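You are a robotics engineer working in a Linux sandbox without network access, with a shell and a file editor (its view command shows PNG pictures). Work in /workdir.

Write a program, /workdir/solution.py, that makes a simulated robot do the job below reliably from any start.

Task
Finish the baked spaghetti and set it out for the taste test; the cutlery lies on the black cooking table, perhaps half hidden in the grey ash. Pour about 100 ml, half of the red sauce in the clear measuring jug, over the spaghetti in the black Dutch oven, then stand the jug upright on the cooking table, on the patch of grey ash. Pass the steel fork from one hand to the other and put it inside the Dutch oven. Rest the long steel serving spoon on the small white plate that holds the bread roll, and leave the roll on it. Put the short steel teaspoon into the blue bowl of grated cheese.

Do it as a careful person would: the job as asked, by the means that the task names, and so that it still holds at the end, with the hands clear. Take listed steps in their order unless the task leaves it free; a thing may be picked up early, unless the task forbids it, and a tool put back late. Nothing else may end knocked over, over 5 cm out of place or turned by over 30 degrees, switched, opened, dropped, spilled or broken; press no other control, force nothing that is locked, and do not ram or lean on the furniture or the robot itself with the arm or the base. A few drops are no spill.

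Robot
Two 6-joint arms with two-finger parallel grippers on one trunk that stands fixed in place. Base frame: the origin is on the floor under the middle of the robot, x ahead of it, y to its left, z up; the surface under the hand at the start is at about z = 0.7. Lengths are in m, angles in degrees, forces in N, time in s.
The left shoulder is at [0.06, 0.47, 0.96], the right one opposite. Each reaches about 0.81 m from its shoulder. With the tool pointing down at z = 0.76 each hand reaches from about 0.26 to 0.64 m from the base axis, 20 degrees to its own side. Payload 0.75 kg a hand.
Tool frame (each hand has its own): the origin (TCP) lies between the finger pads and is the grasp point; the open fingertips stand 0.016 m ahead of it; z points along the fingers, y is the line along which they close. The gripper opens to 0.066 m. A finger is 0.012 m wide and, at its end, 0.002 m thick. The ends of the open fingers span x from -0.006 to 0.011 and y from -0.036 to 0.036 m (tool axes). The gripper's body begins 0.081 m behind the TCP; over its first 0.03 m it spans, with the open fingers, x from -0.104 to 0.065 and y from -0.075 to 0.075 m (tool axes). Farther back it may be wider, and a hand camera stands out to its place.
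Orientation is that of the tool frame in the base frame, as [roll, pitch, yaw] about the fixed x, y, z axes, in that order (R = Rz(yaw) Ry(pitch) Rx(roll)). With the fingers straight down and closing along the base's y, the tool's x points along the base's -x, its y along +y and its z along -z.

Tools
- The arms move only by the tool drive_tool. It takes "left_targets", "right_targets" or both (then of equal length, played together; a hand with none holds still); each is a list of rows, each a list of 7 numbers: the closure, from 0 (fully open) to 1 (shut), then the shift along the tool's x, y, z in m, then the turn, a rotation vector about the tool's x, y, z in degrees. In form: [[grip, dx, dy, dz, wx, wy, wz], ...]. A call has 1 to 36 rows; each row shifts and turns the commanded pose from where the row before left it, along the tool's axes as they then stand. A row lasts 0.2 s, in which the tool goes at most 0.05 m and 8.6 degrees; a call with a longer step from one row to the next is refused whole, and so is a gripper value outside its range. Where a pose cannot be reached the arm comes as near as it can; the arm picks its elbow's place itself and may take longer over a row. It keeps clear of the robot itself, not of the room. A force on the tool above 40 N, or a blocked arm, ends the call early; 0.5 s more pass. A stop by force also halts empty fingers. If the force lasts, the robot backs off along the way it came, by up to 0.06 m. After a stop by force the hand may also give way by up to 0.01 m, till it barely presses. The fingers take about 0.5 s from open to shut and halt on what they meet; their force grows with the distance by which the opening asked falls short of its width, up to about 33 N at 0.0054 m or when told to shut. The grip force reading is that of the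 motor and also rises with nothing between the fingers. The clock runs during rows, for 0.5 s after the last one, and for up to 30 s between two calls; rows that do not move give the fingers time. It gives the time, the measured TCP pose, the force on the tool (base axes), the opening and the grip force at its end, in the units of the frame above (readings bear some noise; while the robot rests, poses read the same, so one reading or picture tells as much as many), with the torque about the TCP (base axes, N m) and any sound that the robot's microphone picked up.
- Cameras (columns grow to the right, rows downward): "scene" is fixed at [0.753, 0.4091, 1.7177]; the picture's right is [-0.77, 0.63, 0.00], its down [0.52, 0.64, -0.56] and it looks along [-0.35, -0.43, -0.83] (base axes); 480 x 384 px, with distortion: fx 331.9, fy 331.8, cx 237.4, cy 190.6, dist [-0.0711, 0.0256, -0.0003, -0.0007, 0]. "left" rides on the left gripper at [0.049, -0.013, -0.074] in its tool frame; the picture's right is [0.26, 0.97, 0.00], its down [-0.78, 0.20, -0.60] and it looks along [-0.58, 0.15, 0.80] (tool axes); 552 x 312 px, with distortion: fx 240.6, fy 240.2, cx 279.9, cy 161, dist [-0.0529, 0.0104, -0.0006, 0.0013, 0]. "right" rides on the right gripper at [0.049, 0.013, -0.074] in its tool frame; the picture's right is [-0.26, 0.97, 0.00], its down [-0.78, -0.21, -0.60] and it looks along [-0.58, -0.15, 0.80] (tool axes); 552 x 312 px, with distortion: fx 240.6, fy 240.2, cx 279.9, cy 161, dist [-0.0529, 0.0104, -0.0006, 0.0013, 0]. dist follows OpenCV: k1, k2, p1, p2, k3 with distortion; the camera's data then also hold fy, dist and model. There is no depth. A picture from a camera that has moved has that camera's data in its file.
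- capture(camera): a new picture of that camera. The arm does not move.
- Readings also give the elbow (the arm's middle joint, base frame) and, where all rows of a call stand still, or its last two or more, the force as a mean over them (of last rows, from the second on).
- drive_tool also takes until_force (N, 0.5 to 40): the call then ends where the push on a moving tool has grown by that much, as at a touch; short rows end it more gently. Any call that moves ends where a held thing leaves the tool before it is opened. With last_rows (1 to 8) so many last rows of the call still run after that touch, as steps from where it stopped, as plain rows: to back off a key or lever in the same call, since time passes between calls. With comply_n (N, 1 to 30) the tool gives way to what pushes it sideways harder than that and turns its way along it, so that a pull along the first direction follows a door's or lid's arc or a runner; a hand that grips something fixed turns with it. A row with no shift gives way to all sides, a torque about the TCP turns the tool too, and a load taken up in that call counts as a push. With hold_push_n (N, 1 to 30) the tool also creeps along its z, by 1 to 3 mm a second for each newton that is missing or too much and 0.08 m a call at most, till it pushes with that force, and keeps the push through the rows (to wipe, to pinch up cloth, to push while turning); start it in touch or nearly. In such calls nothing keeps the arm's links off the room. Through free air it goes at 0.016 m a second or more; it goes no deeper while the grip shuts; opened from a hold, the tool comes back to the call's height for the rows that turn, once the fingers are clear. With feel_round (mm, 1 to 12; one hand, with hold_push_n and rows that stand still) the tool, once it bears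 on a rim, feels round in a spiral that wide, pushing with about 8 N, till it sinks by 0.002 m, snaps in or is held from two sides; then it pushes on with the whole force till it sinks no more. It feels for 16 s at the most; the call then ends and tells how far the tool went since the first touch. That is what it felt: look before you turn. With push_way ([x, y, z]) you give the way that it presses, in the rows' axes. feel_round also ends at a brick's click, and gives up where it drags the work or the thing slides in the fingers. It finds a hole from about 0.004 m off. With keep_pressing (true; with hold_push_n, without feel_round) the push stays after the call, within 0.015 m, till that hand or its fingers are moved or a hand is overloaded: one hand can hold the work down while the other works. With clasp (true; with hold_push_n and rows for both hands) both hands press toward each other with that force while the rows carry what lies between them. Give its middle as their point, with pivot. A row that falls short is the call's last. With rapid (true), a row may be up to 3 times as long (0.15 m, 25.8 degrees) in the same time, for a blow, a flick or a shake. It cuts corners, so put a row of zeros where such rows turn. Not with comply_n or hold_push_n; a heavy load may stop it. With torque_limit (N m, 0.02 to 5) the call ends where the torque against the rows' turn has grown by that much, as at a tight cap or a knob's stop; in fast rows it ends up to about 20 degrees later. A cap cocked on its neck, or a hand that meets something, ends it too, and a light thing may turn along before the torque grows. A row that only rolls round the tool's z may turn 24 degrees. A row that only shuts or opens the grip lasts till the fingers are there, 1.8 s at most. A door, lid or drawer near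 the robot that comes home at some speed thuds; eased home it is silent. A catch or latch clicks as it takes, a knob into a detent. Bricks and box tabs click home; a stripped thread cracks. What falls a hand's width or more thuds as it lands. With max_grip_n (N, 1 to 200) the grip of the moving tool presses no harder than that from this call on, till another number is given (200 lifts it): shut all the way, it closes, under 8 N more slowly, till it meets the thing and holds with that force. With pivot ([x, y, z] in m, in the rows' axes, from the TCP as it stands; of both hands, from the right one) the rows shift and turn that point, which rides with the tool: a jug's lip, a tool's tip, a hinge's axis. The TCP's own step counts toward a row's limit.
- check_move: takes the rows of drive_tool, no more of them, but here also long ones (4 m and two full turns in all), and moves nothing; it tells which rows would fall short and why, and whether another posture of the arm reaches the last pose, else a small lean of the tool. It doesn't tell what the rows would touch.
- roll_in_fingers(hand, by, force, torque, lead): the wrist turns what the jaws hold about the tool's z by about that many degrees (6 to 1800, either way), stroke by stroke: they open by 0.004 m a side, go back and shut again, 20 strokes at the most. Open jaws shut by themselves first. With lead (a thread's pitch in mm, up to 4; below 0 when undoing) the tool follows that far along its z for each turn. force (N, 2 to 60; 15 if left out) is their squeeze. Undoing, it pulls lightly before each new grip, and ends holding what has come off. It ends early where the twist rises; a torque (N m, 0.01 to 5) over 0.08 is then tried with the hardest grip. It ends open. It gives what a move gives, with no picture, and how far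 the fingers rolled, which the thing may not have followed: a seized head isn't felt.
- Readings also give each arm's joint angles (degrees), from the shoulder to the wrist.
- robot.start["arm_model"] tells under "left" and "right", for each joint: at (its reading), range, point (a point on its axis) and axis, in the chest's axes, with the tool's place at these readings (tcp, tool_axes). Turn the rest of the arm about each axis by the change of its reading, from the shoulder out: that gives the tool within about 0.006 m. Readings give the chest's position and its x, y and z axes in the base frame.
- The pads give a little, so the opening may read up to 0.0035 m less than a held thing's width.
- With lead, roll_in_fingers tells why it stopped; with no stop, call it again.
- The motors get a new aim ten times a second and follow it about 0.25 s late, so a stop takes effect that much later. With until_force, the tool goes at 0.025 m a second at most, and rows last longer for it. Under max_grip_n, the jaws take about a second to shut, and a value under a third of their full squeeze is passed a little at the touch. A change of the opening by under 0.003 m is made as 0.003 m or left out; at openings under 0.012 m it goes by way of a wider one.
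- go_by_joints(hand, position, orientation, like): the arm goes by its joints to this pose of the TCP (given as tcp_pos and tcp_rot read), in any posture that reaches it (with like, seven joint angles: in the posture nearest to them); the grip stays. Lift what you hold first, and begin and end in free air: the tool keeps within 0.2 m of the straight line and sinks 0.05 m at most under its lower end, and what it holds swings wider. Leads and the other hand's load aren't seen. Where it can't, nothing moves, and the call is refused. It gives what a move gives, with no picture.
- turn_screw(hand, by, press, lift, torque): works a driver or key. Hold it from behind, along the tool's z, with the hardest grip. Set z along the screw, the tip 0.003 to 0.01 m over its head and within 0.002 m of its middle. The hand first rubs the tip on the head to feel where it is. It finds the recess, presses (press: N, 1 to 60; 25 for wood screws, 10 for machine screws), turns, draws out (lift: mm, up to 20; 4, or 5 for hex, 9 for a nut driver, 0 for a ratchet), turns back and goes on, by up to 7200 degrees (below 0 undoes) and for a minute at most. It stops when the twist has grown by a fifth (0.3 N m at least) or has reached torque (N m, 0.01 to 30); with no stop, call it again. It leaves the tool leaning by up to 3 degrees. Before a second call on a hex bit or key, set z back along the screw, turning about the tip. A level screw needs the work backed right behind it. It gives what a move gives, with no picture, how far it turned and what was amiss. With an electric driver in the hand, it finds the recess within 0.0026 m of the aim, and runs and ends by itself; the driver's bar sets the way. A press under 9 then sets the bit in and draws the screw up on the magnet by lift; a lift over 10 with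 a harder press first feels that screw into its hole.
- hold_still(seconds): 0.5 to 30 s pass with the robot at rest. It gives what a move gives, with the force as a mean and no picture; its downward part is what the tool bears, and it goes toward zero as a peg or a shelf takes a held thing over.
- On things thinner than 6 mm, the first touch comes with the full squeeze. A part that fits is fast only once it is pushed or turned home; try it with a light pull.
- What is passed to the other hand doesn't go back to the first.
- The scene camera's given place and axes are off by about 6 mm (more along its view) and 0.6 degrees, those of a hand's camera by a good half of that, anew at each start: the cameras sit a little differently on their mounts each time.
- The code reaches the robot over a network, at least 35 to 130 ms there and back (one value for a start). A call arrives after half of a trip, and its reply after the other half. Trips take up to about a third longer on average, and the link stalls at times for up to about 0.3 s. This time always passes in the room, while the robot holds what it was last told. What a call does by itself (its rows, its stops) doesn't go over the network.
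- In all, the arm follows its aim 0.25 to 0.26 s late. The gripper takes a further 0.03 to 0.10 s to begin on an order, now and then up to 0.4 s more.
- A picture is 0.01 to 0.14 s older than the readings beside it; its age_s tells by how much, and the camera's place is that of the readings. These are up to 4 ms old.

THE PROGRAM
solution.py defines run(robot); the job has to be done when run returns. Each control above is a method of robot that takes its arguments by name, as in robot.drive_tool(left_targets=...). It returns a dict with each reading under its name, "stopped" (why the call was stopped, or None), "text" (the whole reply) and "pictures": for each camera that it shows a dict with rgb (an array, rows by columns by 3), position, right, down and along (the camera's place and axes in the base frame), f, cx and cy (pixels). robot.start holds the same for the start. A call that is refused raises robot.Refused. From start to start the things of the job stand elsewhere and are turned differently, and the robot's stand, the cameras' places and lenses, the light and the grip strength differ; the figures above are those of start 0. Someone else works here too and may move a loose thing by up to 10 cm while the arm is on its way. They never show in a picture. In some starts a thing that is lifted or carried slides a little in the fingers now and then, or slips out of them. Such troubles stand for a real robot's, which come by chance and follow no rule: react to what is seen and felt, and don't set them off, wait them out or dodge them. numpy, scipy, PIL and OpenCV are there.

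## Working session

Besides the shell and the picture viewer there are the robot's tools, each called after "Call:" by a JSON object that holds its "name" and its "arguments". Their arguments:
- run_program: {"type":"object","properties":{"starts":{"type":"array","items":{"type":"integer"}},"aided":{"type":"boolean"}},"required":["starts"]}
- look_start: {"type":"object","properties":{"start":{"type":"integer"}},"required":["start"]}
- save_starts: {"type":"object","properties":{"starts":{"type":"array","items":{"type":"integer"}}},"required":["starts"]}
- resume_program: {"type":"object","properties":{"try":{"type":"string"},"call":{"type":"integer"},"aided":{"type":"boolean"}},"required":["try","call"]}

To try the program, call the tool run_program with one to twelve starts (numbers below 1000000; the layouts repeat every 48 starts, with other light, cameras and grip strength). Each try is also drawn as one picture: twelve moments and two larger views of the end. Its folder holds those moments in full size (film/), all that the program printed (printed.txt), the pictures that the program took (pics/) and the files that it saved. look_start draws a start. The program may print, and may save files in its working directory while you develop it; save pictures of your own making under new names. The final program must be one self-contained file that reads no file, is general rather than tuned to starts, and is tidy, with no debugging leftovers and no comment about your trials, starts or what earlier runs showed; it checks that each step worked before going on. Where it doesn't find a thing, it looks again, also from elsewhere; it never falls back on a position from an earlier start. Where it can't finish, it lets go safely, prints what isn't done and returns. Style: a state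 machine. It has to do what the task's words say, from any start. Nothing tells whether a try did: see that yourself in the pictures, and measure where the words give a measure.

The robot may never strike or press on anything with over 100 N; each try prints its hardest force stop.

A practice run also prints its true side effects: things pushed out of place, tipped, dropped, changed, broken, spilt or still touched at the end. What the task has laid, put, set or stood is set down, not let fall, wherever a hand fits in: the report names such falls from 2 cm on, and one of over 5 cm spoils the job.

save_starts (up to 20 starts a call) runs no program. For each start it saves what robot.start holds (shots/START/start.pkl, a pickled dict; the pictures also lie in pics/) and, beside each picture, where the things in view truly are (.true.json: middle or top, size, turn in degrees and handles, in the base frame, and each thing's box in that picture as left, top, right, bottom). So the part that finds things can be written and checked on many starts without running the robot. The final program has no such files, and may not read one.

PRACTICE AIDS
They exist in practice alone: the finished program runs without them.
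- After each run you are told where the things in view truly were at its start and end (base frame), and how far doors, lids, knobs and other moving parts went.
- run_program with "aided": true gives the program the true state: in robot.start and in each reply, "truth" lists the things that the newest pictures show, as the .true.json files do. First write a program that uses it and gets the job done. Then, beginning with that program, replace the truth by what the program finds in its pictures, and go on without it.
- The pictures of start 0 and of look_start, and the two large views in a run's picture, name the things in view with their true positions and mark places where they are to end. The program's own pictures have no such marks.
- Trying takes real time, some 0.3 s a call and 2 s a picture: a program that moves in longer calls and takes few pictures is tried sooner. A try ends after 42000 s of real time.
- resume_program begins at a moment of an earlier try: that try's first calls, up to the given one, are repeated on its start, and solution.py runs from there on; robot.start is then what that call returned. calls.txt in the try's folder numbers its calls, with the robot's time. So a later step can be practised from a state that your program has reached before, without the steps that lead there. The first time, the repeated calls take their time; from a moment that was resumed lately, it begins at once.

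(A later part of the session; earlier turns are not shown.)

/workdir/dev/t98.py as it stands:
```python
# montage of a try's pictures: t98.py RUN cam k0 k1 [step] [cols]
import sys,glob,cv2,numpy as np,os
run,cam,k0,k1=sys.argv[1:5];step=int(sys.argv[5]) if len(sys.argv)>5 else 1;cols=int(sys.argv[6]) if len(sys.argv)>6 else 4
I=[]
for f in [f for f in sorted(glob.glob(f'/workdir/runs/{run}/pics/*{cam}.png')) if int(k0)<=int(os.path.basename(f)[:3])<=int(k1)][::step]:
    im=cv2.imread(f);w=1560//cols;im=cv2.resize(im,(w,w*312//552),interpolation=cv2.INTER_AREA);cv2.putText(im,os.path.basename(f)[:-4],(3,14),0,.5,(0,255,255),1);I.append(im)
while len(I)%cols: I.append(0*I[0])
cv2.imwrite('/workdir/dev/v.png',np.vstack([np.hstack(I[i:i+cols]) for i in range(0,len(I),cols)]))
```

View /workdir/dev/sp037.png

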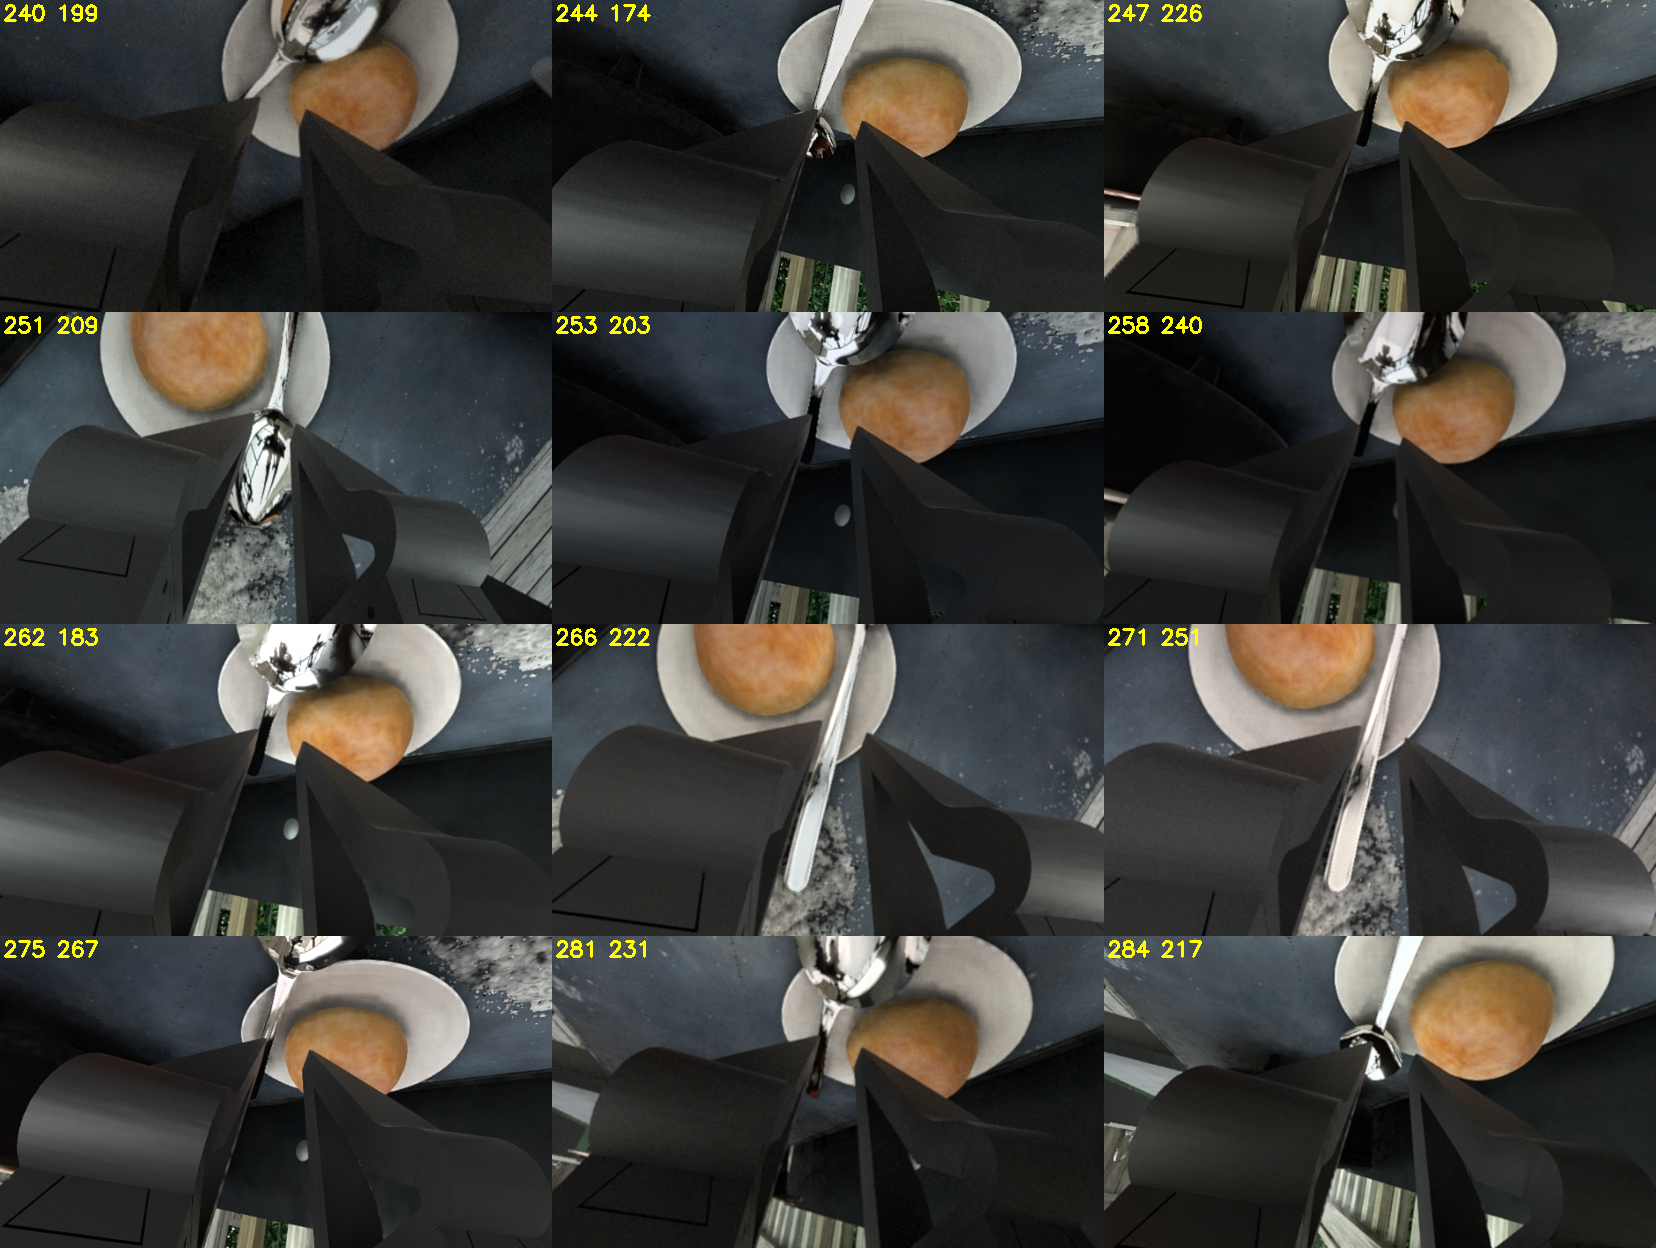

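View /workdir/dev/spz037.png

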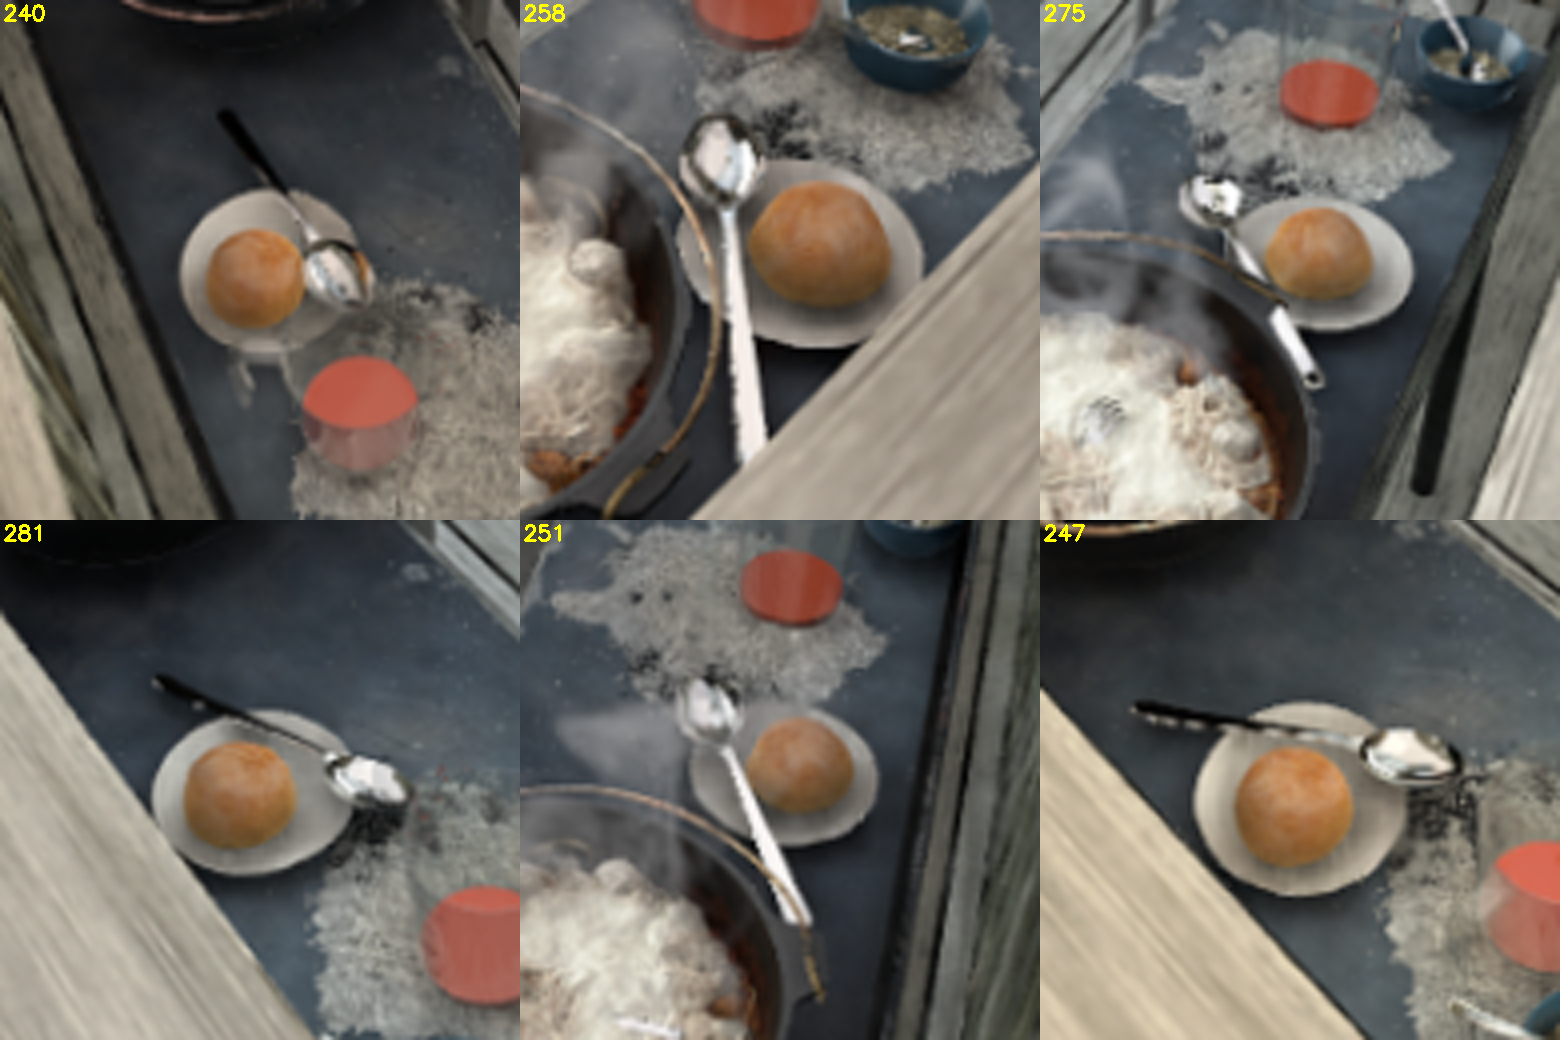

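```bash
cd /workdir/dev; python3 - <<'E'
import cv2,glob,numpy as np
I=[]
for s in [240,244,247,251,253,258,262,266,271,275,281,284]:
    im=cv2.imread(sorted(glob.glob(f'/workdir/runs/037_start{s}/pics/*_left.png'))[-1]);cv2.putText(im,f'{s}',(3,20),0,.7,(0,255,255),2);I.append(im)
cv2.imwrite('ts037.png',np.vstack([np.hstack(I[i:i+3]) for i in range(0,12,3)]))
F=sorted(glob.glob('/workdir/runs/037_start258/film/*.png'));u,v=int(305*640/480),int(165*400/384)
cv2.imwrite('j258.png',np.hstack([cv2.resize(cv2.imread(f)[v-75:v+75,u-75:u+75],None,fx=5,fy=5,interpolation=cv2.INTER_CUBIC) for f in (F[0],F[-1])]))
E
python3 t98.py 037_start258 left 160 260 1 4
```

```text
(no output)
```

View /workdir/dev/ts037.png

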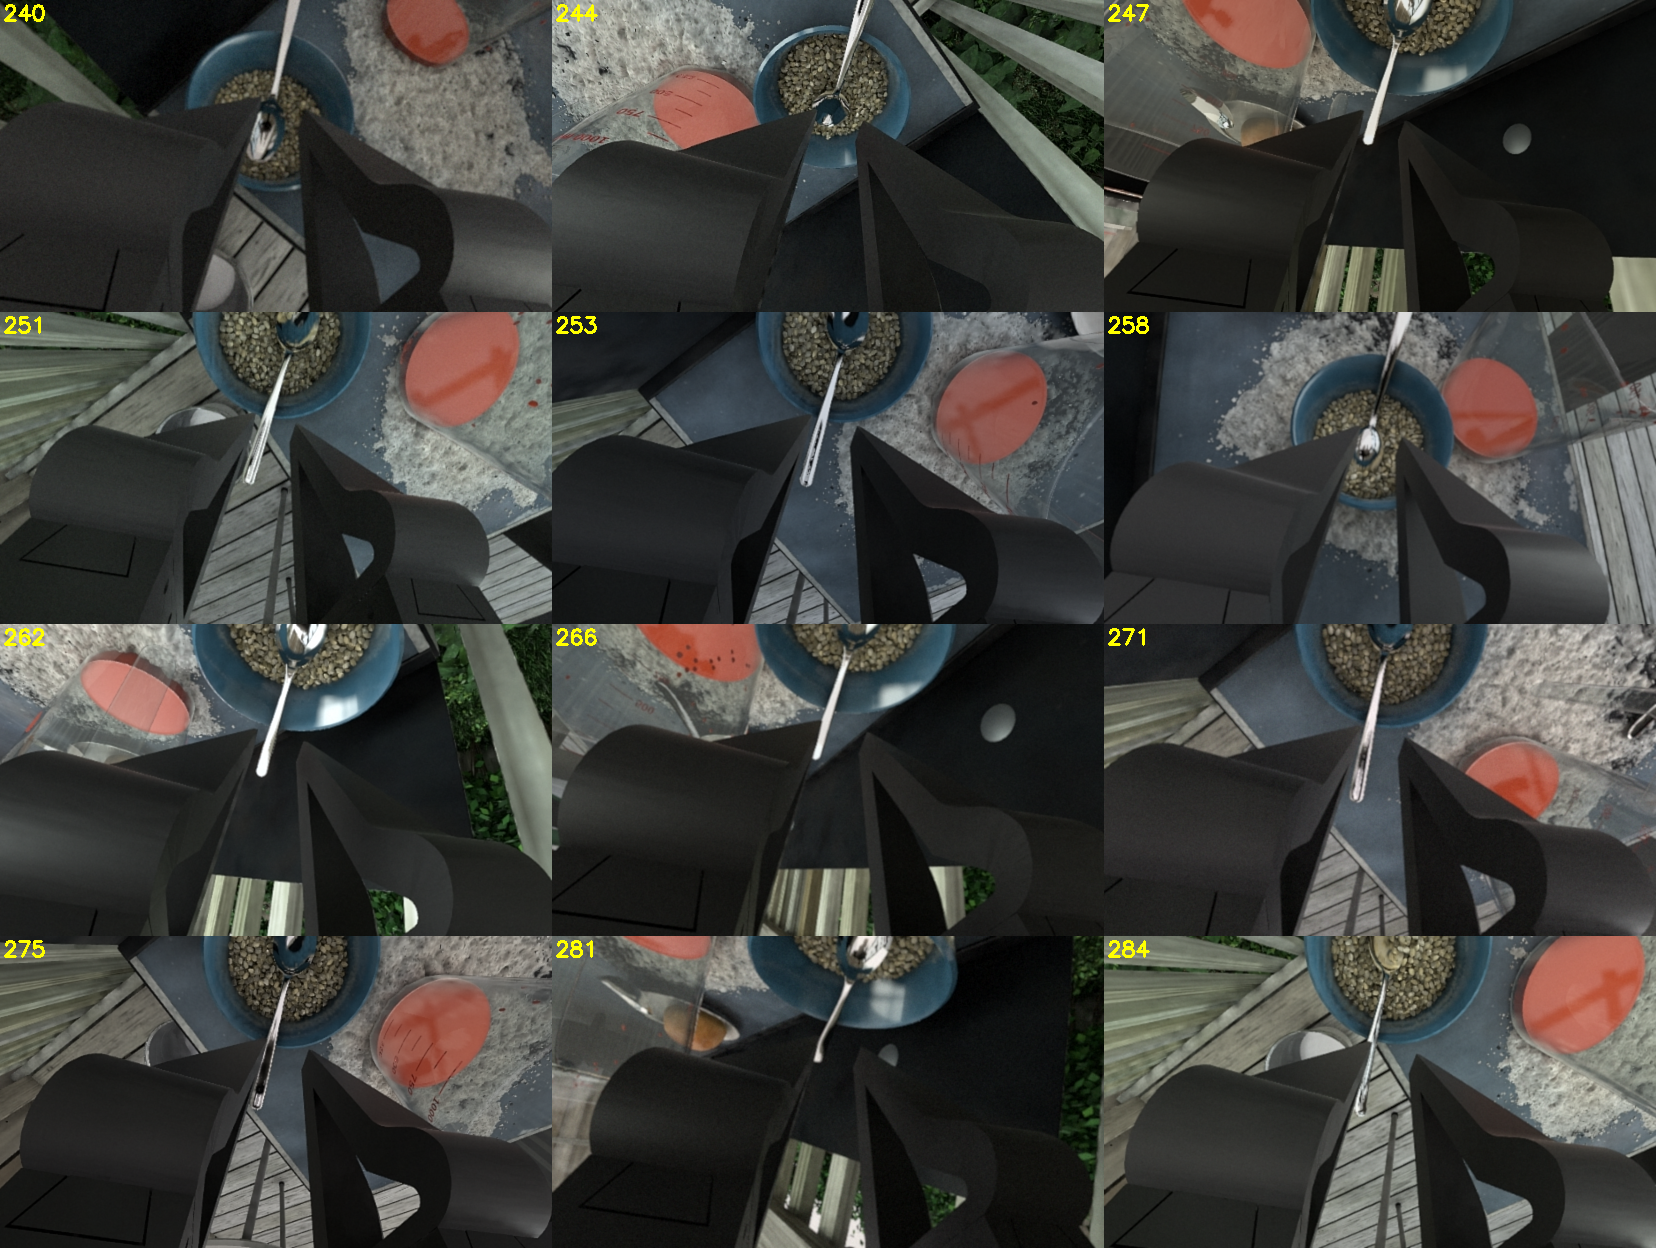

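View /workdir/dev/j258.png

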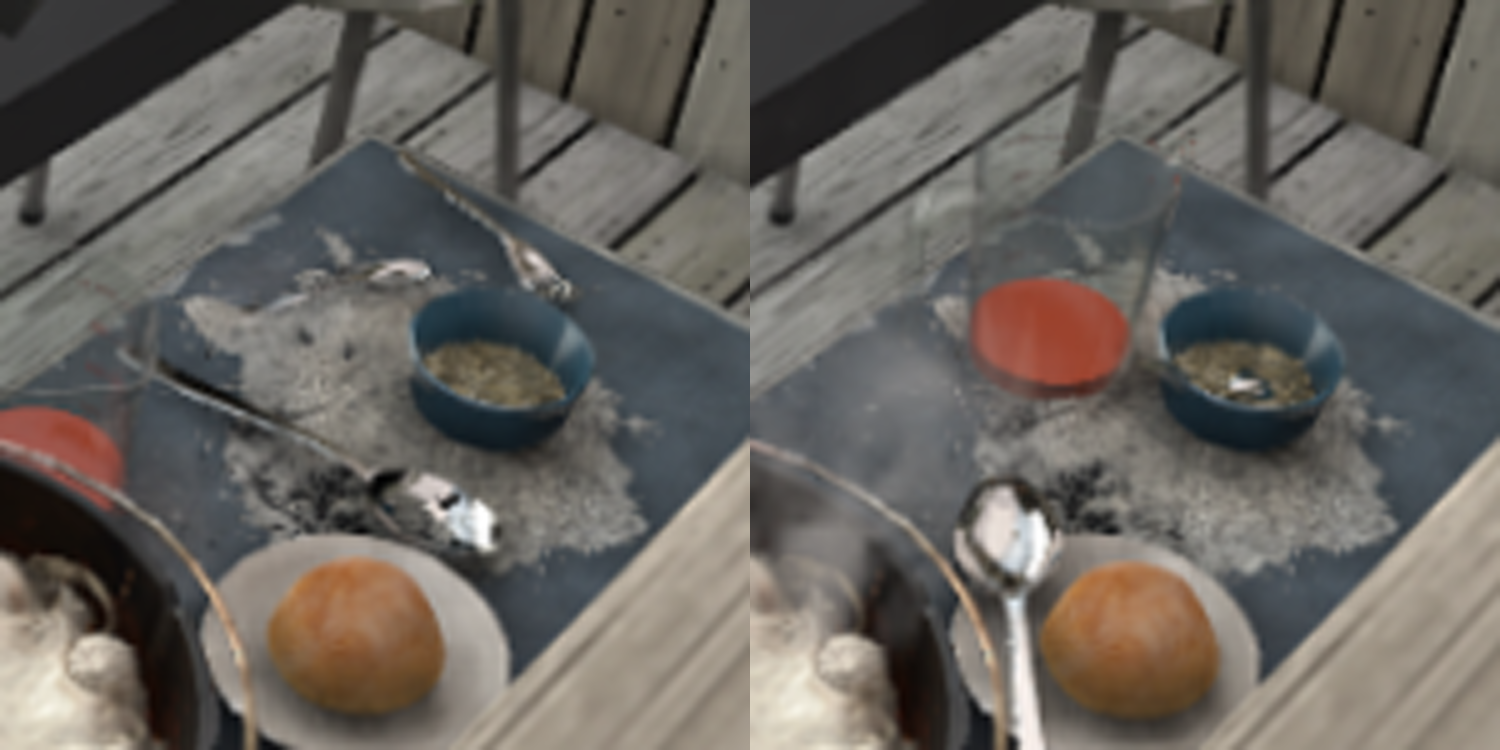

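View /workdir/dev/v.png

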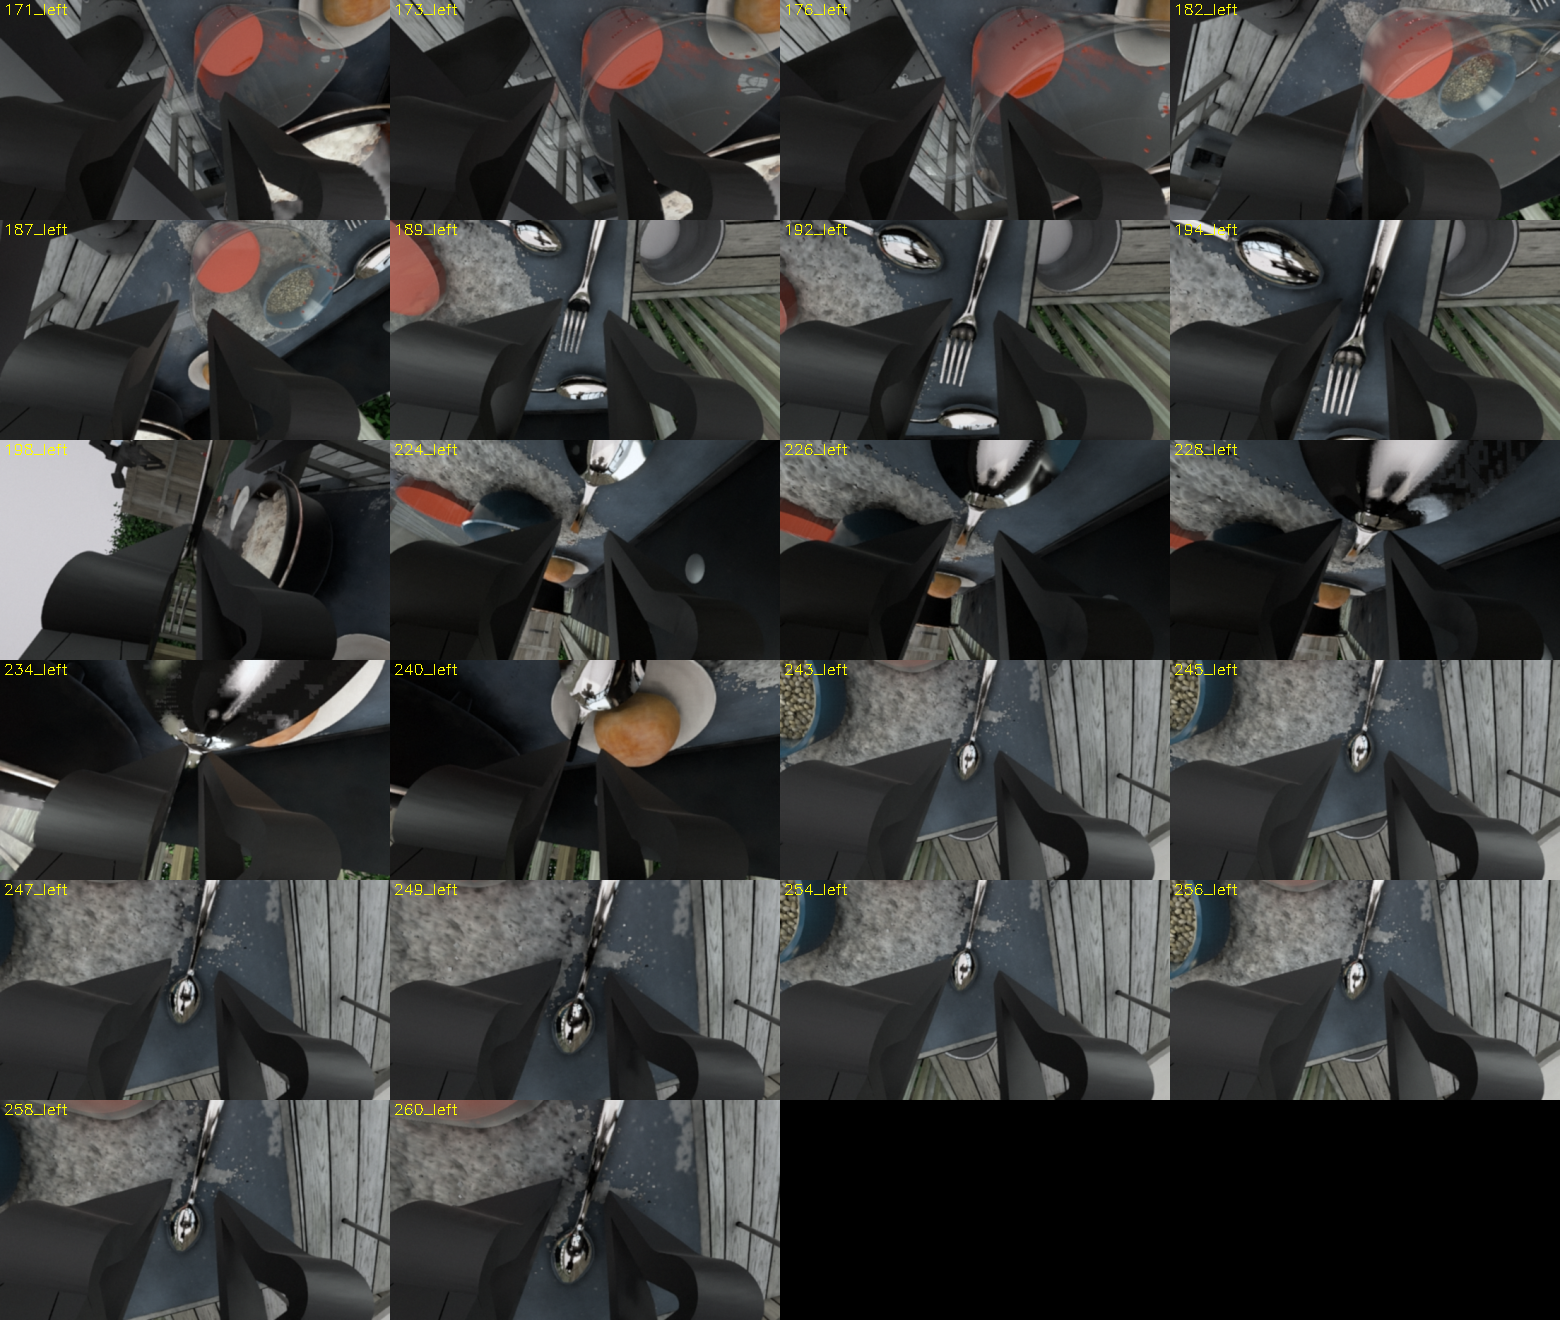

